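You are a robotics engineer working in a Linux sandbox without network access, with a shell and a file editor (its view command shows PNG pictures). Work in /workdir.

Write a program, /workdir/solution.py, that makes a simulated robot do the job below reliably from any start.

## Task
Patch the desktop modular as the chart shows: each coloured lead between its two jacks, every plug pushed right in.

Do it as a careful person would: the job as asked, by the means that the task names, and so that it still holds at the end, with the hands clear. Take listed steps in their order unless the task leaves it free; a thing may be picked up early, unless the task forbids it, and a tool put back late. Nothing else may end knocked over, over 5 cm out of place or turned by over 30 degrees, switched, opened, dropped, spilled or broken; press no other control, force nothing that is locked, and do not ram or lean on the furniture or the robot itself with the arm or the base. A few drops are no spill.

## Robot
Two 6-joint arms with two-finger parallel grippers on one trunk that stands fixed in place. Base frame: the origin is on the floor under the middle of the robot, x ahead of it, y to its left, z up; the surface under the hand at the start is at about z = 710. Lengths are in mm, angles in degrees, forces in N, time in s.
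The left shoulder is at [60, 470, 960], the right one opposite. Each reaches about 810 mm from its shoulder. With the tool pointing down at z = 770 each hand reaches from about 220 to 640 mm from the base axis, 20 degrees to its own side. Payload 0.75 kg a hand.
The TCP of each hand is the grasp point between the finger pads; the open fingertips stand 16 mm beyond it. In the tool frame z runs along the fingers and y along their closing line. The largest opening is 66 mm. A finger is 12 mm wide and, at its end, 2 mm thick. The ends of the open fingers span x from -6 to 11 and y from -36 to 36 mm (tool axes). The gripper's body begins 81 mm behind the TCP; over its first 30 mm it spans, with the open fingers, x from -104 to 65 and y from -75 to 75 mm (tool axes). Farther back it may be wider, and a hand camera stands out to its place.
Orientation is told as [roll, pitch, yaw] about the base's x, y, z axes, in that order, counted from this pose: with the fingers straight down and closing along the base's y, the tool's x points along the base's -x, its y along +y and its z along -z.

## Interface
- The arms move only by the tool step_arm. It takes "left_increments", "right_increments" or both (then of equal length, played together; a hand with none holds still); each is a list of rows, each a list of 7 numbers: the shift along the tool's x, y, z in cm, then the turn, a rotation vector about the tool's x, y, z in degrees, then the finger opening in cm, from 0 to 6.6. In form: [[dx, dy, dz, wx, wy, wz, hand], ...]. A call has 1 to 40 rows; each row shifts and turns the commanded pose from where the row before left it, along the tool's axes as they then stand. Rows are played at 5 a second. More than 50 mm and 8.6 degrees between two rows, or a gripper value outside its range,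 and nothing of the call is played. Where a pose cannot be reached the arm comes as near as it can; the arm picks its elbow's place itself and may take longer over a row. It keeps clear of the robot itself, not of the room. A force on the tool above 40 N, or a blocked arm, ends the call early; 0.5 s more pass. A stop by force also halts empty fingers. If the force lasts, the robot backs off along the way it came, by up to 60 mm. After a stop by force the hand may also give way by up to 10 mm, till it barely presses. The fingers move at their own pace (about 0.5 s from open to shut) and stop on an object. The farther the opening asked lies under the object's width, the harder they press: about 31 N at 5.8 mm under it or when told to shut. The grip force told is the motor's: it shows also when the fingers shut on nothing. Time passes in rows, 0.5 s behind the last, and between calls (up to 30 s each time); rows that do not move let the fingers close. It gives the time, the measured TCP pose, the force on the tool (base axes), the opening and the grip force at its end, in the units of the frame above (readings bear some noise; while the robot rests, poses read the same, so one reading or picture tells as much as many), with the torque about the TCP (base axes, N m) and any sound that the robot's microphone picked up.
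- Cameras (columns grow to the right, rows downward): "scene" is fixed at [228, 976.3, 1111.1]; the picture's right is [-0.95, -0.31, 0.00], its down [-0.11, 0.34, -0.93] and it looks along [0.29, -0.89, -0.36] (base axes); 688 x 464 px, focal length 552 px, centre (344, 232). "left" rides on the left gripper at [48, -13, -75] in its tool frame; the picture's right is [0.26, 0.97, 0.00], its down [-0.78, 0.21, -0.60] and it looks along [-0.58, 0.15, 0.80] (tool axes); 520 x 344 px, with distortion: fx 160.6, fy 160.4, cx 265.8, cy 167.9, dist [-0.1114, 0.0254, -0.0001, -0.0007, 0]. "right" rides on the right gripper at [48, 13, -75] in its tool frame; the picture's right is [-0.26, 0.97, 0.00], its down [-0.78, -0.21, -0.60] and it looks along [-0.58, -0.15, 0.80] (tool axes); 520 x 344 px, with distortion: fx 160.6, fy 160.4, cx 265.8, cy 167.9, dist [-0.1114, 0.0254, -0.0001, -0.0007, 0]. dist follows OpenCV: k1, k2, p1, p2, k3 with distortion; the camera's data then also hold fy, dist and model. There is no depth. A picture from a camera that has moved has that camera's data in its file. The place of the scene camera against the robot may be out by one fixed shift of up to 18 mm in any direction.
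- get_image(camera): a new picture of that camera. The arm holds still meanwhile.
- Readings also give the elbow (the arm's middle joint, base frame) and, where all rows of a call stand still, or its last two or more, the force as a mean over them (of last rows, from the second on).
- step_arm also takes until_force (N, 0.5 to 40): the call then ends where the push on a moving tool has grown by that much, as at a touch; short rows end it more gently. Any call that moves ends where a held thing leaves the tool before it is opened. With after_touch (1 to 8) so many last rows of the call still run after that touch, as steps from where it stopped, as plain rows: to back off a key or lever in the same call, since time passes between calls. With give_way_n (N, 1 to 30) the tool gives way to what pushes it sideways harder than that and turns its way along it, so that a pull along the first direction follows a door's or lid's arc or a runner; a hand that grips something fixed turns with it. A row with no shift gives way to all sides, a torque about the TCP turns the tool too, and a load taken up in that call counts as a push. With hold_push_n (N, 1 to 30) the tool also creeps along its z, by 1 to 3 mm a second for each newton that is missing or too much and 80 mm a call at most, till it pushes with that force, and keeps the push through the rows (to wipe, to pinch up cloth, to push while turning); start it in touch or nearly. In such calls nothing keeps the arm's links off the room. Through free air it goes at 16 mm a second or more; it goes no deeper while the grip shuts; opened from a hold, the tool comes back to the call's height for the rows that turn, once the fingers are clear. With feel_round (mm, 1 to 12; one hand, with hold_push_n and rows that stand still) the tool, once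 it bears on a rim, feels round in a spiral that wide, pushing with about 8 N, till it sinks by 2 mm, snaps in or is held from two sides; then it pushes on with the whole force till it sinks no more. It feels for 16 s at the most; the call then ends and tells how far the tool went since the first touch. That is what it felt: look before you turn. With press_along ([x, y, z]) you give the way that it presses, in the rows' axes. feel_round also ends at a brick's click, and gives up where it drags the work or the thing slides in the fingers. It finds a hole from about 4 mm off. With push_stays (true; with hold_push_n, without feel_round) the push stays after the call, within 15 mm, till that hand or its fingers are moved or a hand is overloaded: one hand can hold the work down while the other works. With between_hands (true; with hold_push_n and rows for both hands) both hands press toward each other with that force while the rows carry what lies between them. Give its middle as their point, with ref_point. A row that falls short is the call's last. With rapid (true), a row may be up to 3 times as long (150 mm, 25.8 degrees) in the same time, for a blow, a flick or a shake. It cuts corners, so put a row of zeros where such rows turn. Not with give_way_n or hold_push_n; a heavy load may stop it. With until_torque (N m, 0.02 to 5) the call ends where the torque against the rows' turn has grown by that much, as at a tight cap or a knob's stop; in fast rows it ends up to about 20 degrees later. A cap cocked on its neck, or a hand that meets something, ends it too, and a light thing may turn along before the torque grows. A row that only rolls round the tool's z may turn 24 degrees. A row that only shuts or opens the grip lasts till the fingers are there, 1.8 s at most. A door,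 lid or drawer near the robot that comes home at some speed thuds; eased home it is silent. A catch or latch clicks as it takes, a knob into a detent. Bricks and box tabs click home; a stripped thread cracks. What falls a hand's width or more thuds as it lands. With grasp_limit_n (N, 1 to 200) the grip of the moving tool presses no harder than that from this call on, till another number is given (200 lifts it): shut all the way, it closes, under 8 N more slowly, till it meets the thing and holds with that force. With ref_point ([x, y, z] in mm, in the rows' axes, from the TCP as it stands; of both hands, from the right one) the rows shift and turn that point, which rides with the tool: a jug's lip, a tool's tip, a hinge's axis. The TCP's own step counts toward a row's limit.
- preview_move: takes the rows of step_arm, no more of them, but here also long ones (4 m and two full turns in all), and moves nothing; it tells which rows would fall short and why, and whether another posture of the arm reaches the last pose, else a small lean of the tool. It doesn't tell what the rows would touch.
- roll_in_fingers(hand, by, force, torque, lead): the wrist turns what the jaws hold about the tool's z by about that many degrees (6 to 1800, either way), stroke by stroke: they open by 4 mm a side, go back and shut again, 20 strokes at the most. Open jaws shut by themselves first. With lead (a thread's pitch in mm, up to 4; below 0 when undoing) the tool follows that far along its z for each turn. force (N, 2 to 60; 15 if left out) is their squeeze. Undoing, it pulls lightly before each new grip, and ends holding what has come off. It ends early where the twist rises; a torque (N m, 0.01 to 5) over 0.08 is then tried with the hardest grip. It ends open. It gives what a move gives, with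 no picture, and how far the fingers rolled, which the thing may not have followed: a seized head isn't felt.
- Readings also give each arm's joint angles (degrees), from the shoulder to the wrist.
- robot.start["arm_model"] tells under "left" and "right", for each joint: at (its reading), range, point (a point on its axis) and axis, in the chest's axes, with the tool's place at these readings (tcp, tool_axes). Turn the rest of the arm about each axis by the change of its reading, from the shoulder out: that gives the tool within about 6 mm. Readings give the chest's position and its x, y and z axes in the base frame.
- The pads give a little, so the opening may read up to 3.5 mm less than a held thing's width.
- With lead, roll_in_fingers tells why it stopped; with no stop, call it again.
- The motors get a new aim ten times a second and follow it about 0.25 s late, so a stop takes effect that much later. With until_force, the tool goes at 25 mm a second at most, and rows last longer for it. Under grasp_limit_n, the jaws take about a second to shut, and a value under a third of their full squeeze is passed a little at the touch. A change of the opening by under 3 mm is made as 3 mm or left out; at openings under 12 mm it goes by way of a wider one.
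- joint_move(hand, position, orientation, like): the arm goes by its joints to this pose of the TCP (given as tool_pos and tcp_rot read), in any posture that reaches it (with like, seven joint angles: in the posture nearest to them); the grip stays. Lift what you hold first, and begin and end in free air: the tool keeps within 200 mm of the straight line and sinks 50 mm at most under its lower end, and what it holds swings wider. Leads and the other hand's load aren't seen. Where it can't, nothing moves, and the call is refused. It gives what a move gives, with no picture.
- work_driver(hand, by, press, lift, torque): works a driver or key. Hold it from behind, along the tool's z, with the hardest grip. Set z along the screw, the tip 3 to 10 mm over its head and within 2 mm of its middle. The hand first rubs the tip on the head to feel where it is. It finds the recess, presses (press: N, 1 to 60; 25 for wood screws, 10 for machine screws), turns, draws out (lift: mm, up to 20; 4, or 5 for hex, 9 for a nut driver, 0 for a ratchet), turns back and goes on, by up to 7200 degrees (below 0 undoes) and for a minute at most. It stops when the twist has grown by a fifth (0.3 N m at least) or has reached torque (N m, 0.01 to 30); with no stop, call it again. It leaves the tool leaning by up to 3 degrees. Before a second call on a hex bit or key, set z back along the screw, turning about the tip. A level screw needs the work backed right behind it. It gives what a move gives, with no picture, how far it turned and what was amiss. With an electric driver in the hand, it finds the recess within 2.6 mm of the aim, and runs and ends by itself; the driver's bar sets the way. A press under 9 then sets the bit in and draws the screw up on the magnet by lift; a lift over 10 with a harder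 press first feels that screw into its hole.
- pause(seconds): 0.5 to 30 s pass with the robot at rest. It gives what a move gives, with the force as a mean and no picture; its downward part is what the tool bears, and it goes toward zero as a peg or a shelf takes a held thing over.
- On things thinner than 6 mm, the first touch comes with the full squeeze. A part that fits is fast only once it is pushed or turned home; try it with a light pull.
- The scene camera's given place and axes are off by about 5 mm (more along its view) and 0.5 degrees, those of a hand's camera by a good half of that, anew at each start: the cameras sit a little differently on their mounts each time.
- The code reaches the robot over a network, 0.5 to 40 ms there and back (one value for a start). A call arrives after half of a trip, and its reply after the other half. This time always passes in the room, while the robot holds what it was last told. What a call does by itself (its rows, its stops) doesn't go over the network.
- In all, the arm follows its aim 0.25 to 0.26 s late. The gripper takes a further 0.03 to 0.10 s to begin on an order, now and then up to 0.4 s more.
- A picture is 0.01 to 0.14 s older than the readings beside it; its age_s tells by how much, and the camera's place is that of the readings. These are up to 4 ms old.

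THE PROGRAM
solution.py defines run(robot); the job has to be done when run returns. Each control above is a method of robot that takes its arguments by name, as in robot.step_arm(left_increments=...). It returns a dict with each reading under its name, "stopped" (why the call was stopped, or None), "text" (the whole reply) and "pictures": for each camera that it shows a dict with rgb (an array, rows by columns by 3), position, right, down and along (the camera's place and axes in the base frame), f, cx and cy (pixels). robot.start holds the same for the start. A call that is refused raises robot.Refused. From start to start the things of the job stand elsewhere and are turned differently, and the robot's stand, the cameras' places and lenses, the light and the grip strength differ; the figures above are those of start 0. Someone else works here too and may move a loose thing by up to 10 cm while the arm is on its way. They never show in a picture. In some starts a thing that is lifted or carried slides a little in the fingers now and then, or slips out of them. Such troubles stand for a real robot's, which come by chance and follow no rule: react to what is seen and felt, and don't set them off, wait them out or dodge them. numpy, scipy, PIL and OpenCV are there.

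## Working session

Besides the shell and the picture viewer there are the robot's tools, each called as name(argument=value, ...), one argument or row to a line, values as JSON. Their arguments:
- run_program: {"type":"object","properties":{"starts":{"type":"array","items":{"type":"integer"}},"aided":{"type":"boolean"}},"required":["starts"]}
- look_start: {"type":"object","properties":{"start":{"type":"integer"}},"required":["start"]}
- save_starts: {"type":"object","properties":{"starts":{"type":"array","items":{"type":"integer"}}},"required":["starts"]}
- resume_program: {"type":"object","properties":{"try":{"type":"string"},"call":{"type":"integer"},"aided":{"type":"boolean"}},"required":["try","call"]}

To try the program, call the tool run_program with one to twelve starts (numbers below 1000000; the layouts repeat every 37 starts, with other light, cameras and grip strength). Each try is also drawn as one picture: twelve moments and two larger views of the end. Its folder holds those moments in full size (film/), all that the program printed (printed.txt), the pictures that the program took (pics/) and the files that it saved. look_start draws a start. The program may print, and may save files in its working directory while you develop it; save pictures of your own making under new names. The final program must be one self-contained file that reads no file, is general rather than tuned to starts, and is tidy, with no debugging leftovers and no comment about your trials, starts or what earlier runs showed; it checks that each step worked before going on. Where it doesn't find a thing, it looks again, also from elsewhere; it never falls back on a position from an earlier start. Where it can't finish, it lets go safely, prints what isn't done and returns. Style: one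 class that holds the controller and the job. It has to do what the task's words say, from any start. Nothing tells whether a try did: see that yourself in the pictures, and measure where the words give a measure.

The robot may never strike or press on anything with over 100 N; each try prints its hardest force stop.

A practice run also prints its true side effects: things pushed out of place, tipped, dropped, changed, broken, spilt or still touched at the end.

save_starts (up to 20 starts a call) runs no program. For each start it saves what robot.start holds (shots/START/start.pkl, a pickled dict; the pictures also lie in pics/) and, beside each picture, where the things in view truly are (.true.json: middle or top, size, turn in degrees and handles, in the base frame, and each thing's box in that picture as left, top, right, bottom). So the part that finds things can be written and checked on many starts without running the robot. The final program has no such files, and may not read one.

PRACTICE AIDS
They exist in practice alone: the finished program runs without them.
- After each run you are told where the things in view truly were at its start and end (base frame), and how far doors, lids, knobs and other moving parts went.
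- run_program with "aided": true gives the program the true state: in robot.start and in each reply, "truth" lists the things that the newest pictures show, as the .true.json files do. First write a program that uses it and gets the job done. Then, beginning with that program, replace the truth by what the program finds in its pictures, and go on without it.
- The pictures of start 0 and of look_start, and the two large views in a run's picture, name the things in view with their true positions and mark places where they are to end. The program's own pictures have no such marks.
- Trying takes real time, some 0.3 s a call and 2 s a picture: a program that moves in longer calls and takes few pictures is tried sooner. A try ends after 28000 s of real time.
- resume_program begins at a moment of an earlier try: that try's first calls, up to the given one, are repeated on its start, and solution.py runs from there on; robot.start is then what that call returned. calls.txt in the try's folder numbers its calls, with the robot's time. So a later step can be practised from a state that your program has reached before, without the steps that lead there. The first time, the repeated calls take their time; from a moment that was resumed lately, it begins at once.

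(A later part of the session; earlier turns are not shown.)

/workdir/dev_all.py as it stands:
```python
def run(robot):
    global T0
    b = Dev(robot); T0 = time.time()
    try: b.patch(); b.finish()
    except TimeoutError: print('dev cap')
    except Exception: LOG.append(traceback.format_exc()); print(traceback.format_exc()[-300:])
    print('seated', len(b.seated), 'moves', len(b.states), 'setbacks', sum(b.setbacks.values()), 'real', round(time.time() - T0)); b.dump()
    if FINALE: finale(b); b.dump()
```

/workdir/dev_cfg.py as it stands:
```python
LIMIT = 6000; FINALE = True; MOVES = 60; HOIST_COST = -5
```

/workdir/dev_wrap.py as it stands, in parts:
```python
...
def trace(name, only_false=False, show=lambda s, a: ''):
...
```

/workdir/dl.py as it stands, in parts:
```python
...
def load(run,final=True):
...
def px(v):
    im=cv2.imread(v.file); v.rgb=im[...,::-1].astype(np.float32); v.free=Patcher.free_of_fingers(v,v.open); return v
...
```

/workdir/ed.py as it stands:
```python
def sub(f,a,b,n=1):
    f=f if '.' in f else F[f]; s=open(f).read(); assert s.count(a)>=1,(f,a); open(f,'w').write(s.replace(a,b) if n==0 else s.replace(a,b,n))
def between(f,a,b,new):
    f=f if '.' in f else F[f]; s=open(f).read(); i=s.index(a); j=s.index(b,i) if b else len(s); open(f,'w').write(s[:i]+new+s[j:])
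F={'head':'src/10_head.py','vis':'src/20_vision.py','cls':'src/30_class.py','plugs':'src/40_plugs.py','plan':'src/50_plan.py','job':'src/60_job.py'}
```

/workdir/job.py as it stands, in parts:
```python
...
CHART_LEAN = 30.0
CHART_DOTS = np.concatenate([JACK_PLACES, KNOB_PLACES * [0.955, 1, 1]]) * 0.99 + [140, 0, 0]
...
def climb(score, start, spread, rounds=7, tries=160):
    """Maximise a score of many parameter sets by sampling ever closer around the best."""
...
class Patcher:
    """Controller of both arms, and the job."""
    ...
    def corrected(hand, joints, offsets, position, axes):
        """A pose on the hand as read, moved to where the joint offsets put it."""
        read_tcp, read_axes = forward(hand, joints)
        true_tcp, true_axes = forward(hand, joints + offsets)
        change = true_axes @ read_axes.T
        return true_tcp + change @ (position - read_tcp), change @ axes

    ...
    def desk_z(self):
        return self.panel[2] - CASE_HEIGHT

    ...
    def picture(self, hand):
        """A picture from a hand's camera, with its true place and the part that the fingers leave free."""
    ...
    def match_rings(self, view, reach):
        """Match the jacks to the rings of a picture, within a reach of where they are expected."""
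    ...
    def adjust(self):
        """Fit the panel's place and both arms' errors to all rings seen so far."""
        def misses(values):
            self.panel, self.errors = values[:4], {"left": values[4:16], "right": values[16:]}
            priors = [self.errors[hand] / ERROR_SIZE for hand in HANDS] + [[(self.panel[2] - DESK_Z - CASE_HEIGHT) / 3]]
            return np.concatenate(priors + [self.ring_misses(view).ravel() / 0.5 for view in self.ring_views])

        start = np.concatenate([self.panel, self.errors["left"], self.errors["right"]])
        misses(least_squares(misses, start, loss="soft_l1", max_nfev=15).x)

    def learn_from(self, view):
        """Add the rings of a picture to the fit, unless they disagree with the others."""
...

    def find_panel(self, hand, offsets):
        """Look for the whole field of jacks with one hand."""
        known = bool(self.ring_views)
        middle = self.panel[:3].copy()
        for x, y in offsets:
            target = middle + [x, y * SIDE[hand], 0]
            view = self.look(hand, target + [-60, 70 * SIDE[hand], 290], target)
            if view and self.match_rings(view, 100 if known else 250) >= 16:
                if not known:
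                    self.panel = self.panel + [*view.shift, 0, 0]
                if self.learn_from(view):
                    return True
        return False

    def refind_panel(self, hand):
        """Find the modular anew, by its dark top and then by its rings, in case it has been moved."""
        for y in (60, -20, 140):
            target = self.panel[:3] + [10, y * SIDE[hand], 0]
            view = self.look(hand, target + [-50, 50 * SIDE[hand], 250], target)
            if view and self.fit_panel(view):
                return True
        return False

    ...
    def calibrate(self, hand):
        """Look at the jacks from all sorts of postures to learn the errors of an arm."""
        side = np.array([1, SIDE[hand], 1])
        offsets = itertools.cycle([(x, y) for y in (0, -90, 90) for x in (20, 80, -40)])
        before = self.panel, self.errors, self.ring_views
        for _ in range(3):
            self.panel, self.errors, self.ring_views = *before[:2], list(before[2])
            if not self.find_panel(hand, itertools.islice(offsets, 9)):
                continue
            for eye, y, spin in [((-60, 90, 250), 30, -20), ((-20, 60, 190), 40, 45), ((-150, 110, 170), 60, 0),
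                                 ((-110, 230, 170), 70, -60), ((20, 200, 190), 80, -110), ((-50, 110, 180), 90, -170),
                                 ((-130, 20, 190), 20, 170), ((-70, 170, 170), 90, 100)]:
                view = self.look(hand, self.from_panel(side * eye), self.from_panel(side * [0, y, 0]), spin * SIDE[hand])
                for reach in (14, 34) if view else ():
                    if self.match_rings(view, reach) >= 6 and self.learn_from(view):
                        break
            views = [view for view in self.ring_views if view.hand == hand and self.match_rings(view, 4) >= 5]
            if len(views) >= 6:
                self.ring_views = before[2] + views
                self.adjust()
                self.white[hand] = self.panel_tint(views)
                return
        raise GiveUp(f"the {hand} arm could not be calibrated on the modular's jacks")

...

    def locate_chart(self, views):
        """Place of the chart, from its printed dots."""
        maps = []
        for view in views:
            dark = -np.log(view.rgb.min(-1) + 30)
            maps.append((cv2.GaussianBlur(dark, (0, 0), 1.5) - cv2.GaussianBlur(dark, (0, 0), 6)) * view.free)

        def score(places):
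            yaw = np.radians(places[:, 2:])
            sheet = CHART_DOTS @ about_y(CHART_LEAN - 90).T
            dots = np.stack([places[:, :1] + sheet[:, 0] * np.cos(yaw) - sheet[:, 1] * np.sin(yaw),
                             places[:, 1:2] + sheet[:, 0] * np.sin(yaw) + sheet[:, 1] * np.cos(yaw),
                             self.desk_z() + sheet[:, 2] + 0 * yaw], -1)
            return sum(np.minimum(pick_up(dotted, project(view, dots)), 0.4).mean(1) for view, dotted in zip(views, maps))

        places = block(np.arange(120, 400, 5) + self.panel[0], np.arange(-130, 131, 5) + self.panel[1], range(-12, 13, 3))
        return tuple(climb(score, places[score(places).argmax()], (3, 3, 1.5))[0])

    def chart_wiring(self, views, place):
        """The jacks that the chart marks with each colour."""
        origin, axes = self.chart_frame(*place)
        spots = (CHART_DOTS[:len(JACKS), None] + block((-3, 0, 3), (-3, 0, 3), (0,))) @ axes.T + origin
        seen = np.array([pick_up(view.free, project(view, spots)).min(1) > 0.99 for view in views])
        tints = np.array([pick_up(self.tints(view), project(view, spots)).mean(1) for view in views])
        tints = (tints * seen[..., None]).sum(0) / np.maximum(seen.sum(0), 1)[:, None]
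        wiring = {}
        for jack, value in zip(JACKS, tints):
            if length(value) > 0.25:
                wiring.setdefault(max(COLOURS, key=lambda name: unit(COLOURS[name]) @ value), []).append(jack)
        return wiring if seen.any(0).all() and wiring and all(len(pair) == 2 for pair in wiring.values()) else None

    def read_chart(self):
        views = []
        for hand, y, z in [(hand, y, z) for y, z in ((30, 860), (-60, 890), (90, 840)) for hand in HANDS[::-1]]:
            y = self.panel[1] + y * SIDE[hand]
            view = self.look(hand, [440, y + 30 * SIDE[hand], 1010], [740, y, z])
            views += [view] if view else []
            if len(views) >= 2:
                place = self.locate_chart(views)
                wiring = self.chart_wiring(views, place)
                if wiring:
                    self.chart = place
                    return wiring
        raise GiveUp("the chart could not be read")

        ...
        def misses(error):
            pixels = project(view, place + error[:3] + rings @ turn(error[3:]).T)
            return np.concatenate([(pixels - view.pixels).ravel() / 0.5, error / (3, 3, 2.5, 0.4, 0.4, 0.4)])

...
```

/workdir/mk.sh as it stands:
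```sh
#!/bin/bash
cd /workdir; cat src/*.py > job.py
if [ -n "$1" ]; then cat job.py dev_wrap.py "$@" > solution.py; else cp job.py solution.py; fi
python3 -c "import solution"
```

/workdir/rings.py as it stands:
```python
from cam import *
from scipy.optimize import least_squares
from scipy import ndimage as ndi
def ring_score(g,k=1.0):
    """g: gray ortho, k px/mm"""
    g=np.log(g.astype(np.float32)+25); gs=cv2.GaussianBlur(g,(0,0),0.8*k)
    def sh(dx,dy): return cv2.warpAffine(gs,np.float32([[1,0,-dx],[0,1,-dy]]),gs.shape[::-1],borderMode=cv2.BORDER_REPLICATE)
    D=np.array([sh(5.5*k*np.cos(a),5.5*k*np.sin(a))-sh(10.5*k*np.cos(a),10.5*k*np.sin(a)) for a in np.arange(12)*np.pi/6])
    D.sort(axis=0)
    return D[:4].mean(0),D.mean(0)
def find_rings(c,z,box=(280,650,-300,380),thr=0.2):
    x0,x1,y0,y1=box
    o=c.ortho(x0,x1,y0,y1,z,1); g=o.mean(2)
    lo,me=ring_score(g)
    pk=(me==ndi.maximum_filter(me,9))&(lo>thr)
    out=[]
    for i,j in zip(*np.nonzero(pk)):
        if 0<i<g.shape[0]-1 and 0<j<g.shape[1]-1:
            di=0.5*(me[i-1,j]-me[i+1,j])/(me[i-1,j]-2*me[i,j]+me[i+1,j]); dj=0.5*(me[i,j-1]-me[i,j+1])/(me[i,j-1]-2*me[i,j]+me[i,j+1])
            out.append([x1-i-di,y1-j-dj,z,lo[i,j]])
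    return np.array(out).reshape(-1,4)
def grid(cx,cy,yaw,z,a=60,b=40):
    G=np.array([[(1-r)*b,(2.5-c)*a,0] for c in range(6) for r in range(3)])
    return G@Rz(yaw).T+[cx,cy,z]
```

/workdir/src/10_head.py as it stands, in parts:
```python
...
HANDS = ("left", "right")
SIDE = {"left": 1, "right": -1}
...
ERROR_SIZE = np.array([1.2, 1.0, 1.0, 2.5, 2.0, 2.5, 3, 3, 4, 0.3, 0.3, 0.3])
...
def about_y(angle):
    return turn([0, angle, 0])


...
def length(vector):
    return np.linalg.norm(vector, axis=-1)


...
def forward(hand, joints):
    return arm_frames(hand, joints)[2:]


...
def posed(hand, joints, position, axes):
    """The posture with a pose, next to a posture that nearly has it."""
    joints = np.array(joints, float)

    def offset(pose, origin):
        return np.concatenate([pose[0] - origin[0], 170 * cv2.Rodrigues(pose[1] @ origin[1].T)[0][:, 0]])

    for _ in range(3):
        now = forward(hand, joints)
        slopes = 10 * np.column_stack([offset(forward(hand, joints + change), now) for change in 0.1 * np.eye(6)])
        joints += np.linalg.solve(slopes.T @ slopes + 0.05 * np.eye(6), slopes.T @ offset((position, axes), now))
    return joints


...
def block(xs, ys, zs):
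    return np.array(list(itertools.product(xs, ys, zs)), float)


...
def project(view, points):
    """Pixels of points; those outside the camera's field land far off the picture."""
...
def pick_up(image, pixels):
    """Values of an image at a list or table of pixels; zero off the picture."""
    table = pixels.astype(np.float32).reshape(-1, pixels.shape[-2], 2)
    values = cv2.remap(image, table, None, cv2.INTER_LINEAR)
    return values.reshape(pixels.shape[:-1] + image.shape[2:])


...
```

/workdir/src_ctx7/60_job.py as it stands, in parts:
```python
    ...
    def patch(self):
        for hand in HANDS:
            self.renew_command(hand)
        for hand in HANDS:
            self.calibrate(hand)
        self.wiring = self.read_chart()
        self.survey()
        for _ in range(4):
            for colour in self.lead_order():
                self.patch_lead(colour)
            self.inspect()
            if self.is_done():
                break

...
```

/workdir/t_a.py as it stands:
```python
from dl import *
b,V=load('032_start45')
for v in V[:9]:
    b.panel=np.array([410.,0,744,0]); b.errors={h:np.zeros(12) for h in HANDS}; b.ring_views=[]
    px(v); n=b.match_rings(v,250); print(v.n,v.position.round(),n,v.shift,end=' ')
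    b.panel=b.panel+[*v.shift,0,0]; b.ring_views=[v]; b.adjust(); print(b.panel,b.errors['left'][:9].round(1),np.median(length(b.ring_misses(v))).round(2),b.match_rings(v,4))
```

```bash
cd /workdir; python3 - <<'EOF'
from ed import *
sub('cls','''        start = np.concatenate([self.panel, self.errors["left"], self.errors["right"]])
        misses(least_squares(misses, start, loss="soft_l1", max_nfev=15).x)
''','''        values = np.concatenate([self.panel, self.errors["left"], self.errors["right"]])
        for leniency in (10, 1):
            values = least_squares(misses, values, loss="soft_l1", f_scale=leniency, max_nfev=12, ftol=1e-4).x
        misses(values)
''')
sub('cls','''            if len(views) >= 6:
''','''            if len(views) >= 6 and np.sum(np.bincount(np.concatenate([view.jacks for view in views])) >= 2) >= 15:
''')
sub('cls','''        for _ in range(3):
            self.panel, self.errors, self.ring_views =''','''        for _ in range(4):
            self.panel, self.errors, self.ring_views =''')
EOF
./mk.sh dev_cfg.py dev_all.py; python3 t_a.py; cat > t_cal2.py <<'EOF'
from dl import *
import time,job
rng=np.random.default_rng(int(sys.argv[1])); K=float(sys.argv[2])
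for run in sys.argv[3:]:
    b,V=load(run); E0={h:b.errors[h].copy() for h in HANDS}; P0=b.panel.copy()
    C=[px(v) for v in V if v.tag=='calibrate']
    X={h:K*rng.standard_normal(6)*ERROR_SIZE[:6]-E0[h][:6]*(K>0) for h in HANDS}
    for v in C:
        v.read_tool=Patcher.corrected(v.hand,v.joints,-X[v.hand],*v.read_tool); v.joints=v.joints-X[v.hand]
    b.panel=np.array([410.,0,744,0]); b.errors={h:np.zeros(12) for h in HANDS}; b.ring_views=[]; b.white={}; t0=time.time(); out=''
    for h in HANDS:
        Q=[v for v in C if v.hand==h]; it=iter(Q+Q+Q+Q); n=[0]
        def look(*a): n[0]+=1; return next(it,None)
        b.look=look
        a=[np.degrees(np.arccos((np.trace(forward(h,v.joints)[1].T@forward(h,v.joints+X[h]+E0[h][:6])[1])-1)/2)) for v in Q]
        try: b.calibrate(h)
        except GiveUp: out+=f' {h} FAILED (angle {max(a):.1f})'; break
        W=[v for v in b.ring_views if v.hand==h]
        out+=f' {h} angle {max(a):.1f} looks {n[0]}/{len(Q)} views {len(W)} twice {np.sum(np.bincount(np.concatenate([v.jacks for v in W]))>=2)}'
    print(run,out,(b.panel-P0).round(1),f'{time.time()-t0:.0f}s',flush=True)
EOF
(python3 t_cal2.py 1 1.6 032_start{37,39,40,42,44} 030_start{0,2,3} > a.txt 2>&1 & python3 t_cal2.py 2 1.6 032_start{50,53,56,60} 030_start{5,7,8,13} > b.txt 2>&1; wait; cat a.txt b.txt)
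```

```text
5 [ 371.   70. 1033.] 18 [  4.25 -75.15] [ 395.75 -121.39  744.01   -3.92] [ 0.  -0.2 -0.2  5.9 -0.6  0.4  0.   0.   0. ] 0.05 18
7 [ 431.   73. 1033.] 13 [  8.15 -65.8 ] [ 394.68 -114.76  744.01   -4.37] [ 0.  -0.1 -0.1  5.8 -0.5  0.4  0.   0.   0. ] 0.08 13
9 [ 311.   68. 1037.] 18 [  3.01 -85.05] [ 397.15 -126.97  744.     -3.61] [-0.  -0.2 -0.2  6.  -0.8  0.4  0.  -0.  -0. ] 0.06 17
11 [ 370.  -21. 1036.] 18 [ 23.29 -85.53] [ 405.18 -123.11  744.08   -4.57] [ 0.  -0.1 -0.2  6.  -1.   0.4  0.   0.   0.1] 0.08 18
13 [ 431.  -21. 1031.] 12 [ 26.14 -16.99] [411.24 -56.36 744.11  -3.75] [ 0.  -0.2 -0.2  6.3 -1.3  0.6 -0.   0.   0.2] 0.07 12
15 [ 310.  -21. 1031.] 16 [ 21.69 -93.91] [ 405.67 -128.05  744.05   -3.93] [ 0.  -0.2 -0.2  6.  -1.1  0.4  0.   0.   0.1] 0.07 16
17 [ 371.  159. 1036.] 16 [-13.53 -61.48] [ 387.28 -121.33  743.96   -3.8 ] [ 0.  -0.2 -0.2  5.8 -0.4  0.4 -0.  -0.  -0.1] 0.05 16
19 [ 430.  163. 1032.] 13 [ 28.98 -58.47] [ 379.89 -120.59  744.43   -3.3 ] [ 0.   1.5  0.9  9.8  3.4  1.7 -0.   0.2  0.7] 0.71 9
21 [ 310.  161. 1039.] 18 [-17.79 -71.34] [ 388.23 -127.11  743.92   -3.56] [ 0.  -0.2 -0.2  5.9 -0.5  0.5 -0.  -0.  -0.1] 0.06 18
032_start37  left angle 6.7 looks 16/9 views 9 twice 18 right angle 4.5 looks 9/9 views 9 twice 18 [-0.  0.  0. -0.] 16s
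032_start39  left angle 2.9 looks 9/9 views 9 twice 18 right angle 7.1 looks 9/9 views 9 twice 18 [-0.1  0.1 -0.1  0. ] 15s
032_start40  left angle 6.8 looks 9/9 views 8 twice 18 right angle 9.8 looks 10/9 views 9 twice 18 [-0.  -0.  -0.1  0. ] 14s
032_start42  left angle 6.8 looks 9/9 views 9 twice 18 right angle 3.1 looks 9/9 views 9 twice 18 [-0.1  0.  -0.2 -0. ] 14s
032_start44  left angle 7.2 looks 9/9 views 9 twice 18 right angle 5.7 looks 11/11 views 9 twice 18 [-0.  0. -0.  0.] 14s
030_start0  left angle 6.6 looks 9/9 views 9 twice 18 right angle 5.4 looks 9/9 views 9 twice 18 [13.6  3.1  0.1 -4.4] 16s
030_start2  left angle 5.9 looks 9/9 views 9 twice 18 right angle 7.2 looks 9/9 views 9 twice 18 [-0.1  0.  -0.1  0. ] 15s
Traceback (most recent call last):
  File "/workdir/t_cal2.py", line 5, in <module>
    b,V=load(run); E0={h:b.errors[h].copy() for h in HANDS}; P0=b.panel.copy()
        ~~~~^^^^^
  File "/workdir/dl.py", line 7, in load
    L=pickle.load(open(run+'/log.pkl','rb')); b=Patcher.__new__(Patcher); b.panel=L['panel']; b.errors=L['errors']; b.chart=L['chart']; b.plugged={}; b.calls=L['calls']; b.log=L; b.white=L.get('white',{}); b.standing={}; b.seated=set()
                  ~~~~^^^^^^^^^^^^^^^^^^^^^
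FileNotFoundError: [Errno 2] No such file or directory: 'runs/030_start3/log.pkl'
032_start50  left angle 10.9 looks 12/9 views 9 twice 18 right FAILED (angle 5.6) [ 3.3  2.3 -1.8  1. ] 7s
032_start53  left angle 3.4 looks 9/9 views 9 twice 18 right angle 2.4 looks 9/9 views 9 twice 18 [ 0.  -0.  -0.1  0. ] 14s
032_start56  left FAILED (angle 15.2) [  0.2 -10.6  -2.1  -0.6] 10s
032_start60  left angle 7.0 looks 9/9 views 9 twice 18 right angle 11.0 looks 9/9 views 9 twice 18 [-0. -0. -0.  0.] 15s
030_start5  left FAILED (angle 10.7) [-74.5  52.6  -0.1  -1.7] 9s
030_start7  left angle 6.5 looks 9/9 views 9 twice 18 right angle 8.1 looks 9/11 views 9 twice 18 [-3.8 -2.2  0.   1.4] 14s
030_start8  left angle 9.3 looks 9/19 views 9 twice 18 right angle 4.8 looks 9/9 views 9 twice 18 [-0.6  0.6 -0.2  0.2] 14s
030_start13  left angle 6.2 looks 9/9 views 9 twice 18 right angle 6.0 looks 9/9 views 9 twice 18 [0. 0. 0. 0.] 15s
```

```bash
cd /workdir; sed -e 's/^        b.look=look/        b.look=look\n        def lf(v,b=b):\n            n=len(v.jacks); r=Patcher.learn_from(b,v); print("  ",h,v.n,n,v.shift.round(),r,len(v.jacks),b.errors[h][:6].round(1)); return r\n        if run in DBG: b.learn_from=lf; print(h,"true",(X[h]+E0[h][:6]).round(1))/' -e 's/^rng=/DBG=("032_start50","032_start56","030_start5"); rng=/' t_cal2.py > t_cal3.py; python3 t_cal3.py 2 1.6 032_start{50,53,56,60} 030_start5 2>&1 | cut -c1-150 | awk '/true/{n=0} n++<13 || /start/' 
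```

```text
left true [ 0.4 -0.8 -0.7 -9.8  5.8  4.6]
   left 11 17 [-0.  0.] True 18 [-0.  -0.9 -0.5 -8.1  1.2 -2.1]
   left 13 13 [-0.  0.] True 13 [-0.  -1.  -0.4 -9.2  4.7  3.4]
   left 15 12 [-0.  0.] True 12 [ 0.  -0.8 -0.6 -9.6  5.1  4.3]
   left 18 13 [ 0. -0.] True 14 [ 0.  -0.6 -0.7 -9.8  5.5  5. ]
   left 20 11 [-0.  0.] True 13 [-0.  -0.4 -0.8 -9.7  5.7  5.1]
   left 22 9 [-1. -0.] True 9 [ 0.  -0.3 -0.8 -9.7  5.7  5.4]
   left 5 18 [-0. -0.] True 18 [-0.  -0.4 -0.8 -9.7  5.7  5.2]
   left 7 16 [ 0. -0.] True 16 [ 0.  -0.5 -0.8 -9.7  5.7  5.2]
   left 9 9 [0. 0.] True 9 [-0.  -0.5 -0.8 -9.7  5.7  5.2]
right true [-0.6  1.2  0.4 -2.2  3.1 -1.2]
032_start50  left angle 10.9 looks 12/9 views 9 twice 18 right FAILED (angle 5.6) [ 3.3  2.3 -1.8  1. ] 8s
032_start53  left angle 3.4 looks 9/9 views 9 twice 18 right angle 2.4 looks 9/9 views 9 twice 18 [ 0.  -0.  -0.1  0. ] 11s
left true [-1.9  1.3  3.3 -6.6 -5.5 -6. ]
032_start56  left FAILED (angle 15.2) [  0.2 -10.6  -2.1  -0.6] 10s
032_start60  left angle 7.0 looks 9/9 views 9 twice 18 right angle 11.0 looks 9/9 views 9 twice 18 [-0. -0. -0.  0.] 11s
left true [-3.6  1.8  1.7 -5.7  0.5  4.9]
030_start5  left FAILED (angle 10.7) [-74.5  52.6  -0.1  -1.7] 9s
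```

```bash
cd /workdir; python3 - <<'EOF'
from ed import *
between('cls','    def find_panel(','    def refind_panel','''    def find_panel(self, hand, offsets):
        """Look for the whole field of jacks with one hand. A fit to any part of it serves to straighten the picture."""
        panel, errors, views = self.panel, self.errors, self.ring_views
        for x, y in offsets:
            target = panel[:3] + [x, y * SIDE[hand], 0]
            view = self.look(hand, target + [-60, 70 * SIDE[hand], 290], target)
            if view and self.match_rings(view, 100 if views else 250) >= 8:
                self.panel, self.ring_views = panel if views else panel + [*view.shift, 0, 0], views + [view]
                self.adjust()
                self.ring_views = list(views)
                if self.match_rings(view, 100) >= 16 and self.learn_from(view):
                    return True
                self.panel, self.errors = panel, errors
        return False

''')
between('cls','    def locate_chart(','    def chart_wiring','''    def chart_places(self, views):
        """Yield places where the chart may stand, going by its printed dots, the likeliest first."""
        maps = []
        for view in views:
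            dark = -np.log(view.rgb.min(-1) + 30)
            paper = cv2.morphologyEx(dark, cv2.MORPH_OPEN, np.ones((15, 15)))
            dots = cv2.GaussianBlur(dark - paper, (0, 0), 1.5)
            maps.append((dots - cv2.GaussianBlur(dots, (0, 0), 6)) * view.free)

        def score(places):
            yaw = np.radians(places[:, 2:])
            sheet = CHART_DOTS @ about_y(CHART_LEAN - 90).T
            dots = np.stack([places[:, :1] + sheet[:, 0] * np.cos(yaw) - sheet[:, 1] * np.sin(yaw),
                             places[:, 1:2] + sheet[:, 0] * np.sin(yaw) + sheet[:, 1] * np.cos(yaw),
                             self.desk_z() + sheet[:, 2] + 0 * yaw], -1)
            return sum(np.minimum(pick_up(dotted, project(view, dots)), 0.4).mean(1) for view, dotted in zip(views, maps))

        places = block(np.arange(120, 400, 5) + self.panel[0], np.arange(-150, 151, 5) + self.panel[1], range(-12, 13, 3))
        scores = np.concatenate([score(some) for some in np.array_split(places, 10)])
        for _ in range(4):
            place = climb(score, places[scores.argmax()], (3, 3, 1.5))[0]
            scores[length((places - places[scores.argmax()])[:, :2]) < 25] = -np.inf
            yield tuple(place)

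''')
sub('cls','''            if len(views) >= 2:
                place = self.locate_chart(views)
''','''            for place in self.chart_places(views) if view and len(views) >= 2 else ():
''')
EOF
./mk.sh dev_cfg.py dev_all.py; cat > t_ch.py <<'EOF'
from dl import *
for run in sys.argv[1:]:
    try: b,V=load(run)
    except Exception as e: continue
    W=[px(v) for v in V if v.tag in('read_chart','chart')][:2]
    if len(W)<2 or len(b.white)<2: continue
    print(run[5:],np.round(b.chart or 0),(np.round(np.array(b.chart)-b.panel[[0,1,3]]) if b.chart else ''),[(np.round(p).tolist(),len(b.chart_wiring(W,p) or [])) for p in b.chart_places(W)][:3])
EOF
(python3 t_cal2.py 2 1.6 032_start{50,53,56,60} 030_start{5,7,8,13} > b.txt 2>&1 & python3 t_ch.py runs/032_* runs/030_* runs/028_*; wait; cat b.txt)
```

```text
032_start37 [648.  51.   0.] [255.  -6.   3.] [([648.0, 51.0, 0.0], 6), ([646.0, 108.0, 2.0], 0), ([649.0, -4.0, -2.0], 0)]
032_start39 [645. -83.   1.] [229. -32.  -3.] [([645.0, -83.0, 1.0], 6), ([645.0, -142.0, -1.0], 0), ([640.0, -23.0, 2.0], 0)]
032_start40 [655. -31.  -2.] [193. -24.  -6.] [([653.0, -33.0, -1.0], 6), ([657.0, 35.0, -3.0], 0), ([652.0, -93.0, -2.0], 0)]
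032_start42 [684. -57.  -0.] [201.  -5.  -2.] [([685.0, -58.0, -0.0], 6), ([684.0, -113.0, -3.0], 0), ([681.0, 2.0, 1.0], 0)]
032_start44 [621.  47.  -0.] [154.  -1.   4.] [([621.0, 47.0, -0.0], 6), ([623.0, 104.0, 1.0], 0), ([624.0, -11.0, -2.0], 0)]
032_start50 [593.  -1.   2.] [215. -10.  -0.] [([592.0, -1.0, 2.0], 6), ([588.0, 62.0, 3.0], 0), ([593.0, -60.0, 0.0], 0)]
032_start53 [637. -30.   1.] [232. -33.   3.] [([634.0, -29.0, 1.0], 6), ([630.0, 27.0, 4.0], 0), ([634.0, -87.0, -1.0], 0)]
032_start56 0  [([655.0, -34.0, 1.0], 6), ([652.0, 26.0, 3.0], 0), ([657.0, -94.0, -0.0], 0)]
032_start60 [645. -23.   0.] [251.  43.  -1.] [([645.0, -23.0, 1.0], 6), ([642.0, 36.0, 2.0], 0), ([645.0, -88.0, 2.0], 0)]
030_start0 [647.  53.  -0.] [268.  -1.  -2.] [([647.0, 53.0, -0.0], 6), ([647.0, 109.0, 2.0], 0), ([647.0, -6.0, -1.0], 0)]
030_start10 [634.  91.  -1.] [231.  35.   5.] [([634.0, 90.0, -1.0], 6), ([632.0, 31.0, -2.0], 0), ([632.0, 145.0, 2.0], 0)]
030_start13 [594.  -1.   2.] [215.  -9.  -0.] [([594.0, -1.0, 2.0], 6), ([591.0, 60.0, 3.0], 0), ([595.0, -61.0, 0.0], 0)]
030_start2 [644. -82.   1.] [228. -32.  -3.] [([644.0, -82.0, 1.0], 6), ([644.0, -140.0, -1.0], 0), ([641.0, -18.0, 1.0], 0)]
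030_start23 [647. -22.   0.] [252.  44.  -1.] [([647.0, -23.0, 0.0], 6), ([645.0, 38.0, 1.0], 0), ([646.0, -85.0, 1.0], 0)]
030_start34 [641.  48.   3.] [184.  42.   8.] [([641.0, 47.0, 3.0], 6), ([639.0, 113.0, 3.0], 0), ([642.0, -11.0, 2.0], 0)]
030_start5 [687. -55.  -1.] [203.  -2.  -3.] [([687.0, -54.0, -1.0], 6), ([687.0, -114.0, -3.0], 0), ([688.0, 11.0, -3.0], 0)]
030_start7 [624.  42.   1.] [153.  -8.   7.] [([624.0, 42.0, 1.0], 6), ([624.0, 104.0, 1.0], 0), ([620.0, -14.0, -1.0], 0)]
030_start8 [ 646. -173.   -2.] [225. -57.  -3.] [([645.0, -173.0, -1.0], 6), ([646.0, -109.0, -2.0], 0), ([643.0, -233.0, -2.0], 0)]
028_start0 [648.  54.  -1.] [255.  -3.   2.] [([648.0, 54.0, -1.0], 6), ([647.0, 110.0, 2.0], 0), ([646.0, -6.0, -1.0], 0)]
028_start17 [670. -45.   3.] [241. -15.   0.] [([670.0, -47.0, 4.0], 0), ([625.0, -53.0, 4.0], 0), ([629.0, -115.0, 5.0], 0)]
028_start18 [659.  32.   0.] [241.  26.  -0.] [([659.0, 32.0, 0.0], 6), ([656.0, 89.0, 2.0], 0), ([658.0, -29.0, -0.0], 0)]
028_start2 [643. -80.   0.] [228. -30.  -4.] [([643.0, -80.0, 0.0], 6), ([643.0, -140.0, -1.0], 0), ([641.0, -19.0, 1.0], 0)]
028_start23 [648. -23.   0.] [253.  44.  -1.] [([648.0, -22.0, 0.0], 6), ([644.0, 38.0, 1.0], 0), ([647.0, -86.0, 1.0], 0)]
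028_start8 [ 646. -174.   -1.] [225. -57.  -3.] [([645.0, -173.0, -2.0], 6), ([647.0, -106.0, -3.0], 0), ([645.0, -234.0, -2.0], 0)]
032_start50  left angle 10.9 looks 9/9 views 9 twice 18 right angle 5.6 looks 10/9 views 9 twice 18 [ 0.1  0.   0.1 -0. ] 13s
032_start53  left angle 3.4 looks 9/9 views 9 twice 18 right angle 2.4 looks 9/9 views 9 twice 18 [ 0.  -0.  -0.1  0. ] 10s
032_start56  left angle 15.2 looks 9/9 views 9 twice 18 right angle 4.3 looks 9/9 views 9 twice 18 [ 0.1 -0.   0.  -0. ] 11s
032_start60  left angle 7.0 looks 9/9 views 9 twice 18 right angle 11.0 looks 9/9 views 9 twice 18 [-0. -0. -0.  0.] 12s
030_start5  left angle 10.7 looks 12/9 views 9 twice 18 right angle 7.7 looks 9/9 views 8 twice 18 [0.2 0.1 0.2 0. ] 14s
030_start7  left angle 6.5 looks 9/9 views 9 twice 18 right angle 8.1 looks 9/11 views 9 twice 18 [-3.8 -2.2  0.   1.4] 11s
030_start8  left angle 9.3 looks 9/19 views 9 twice 18 right angle 4.8 looks 9/9 views 9 twice 18 [-0.6  0.6 -0.2  0.2] 11s
030_start13  left angle 6.2 looks 9/9 views 9 twice 18 right angle 6.0 looks 9/9 views 9 twice 18 [ 0.  0. -0.  0.] 11s
```

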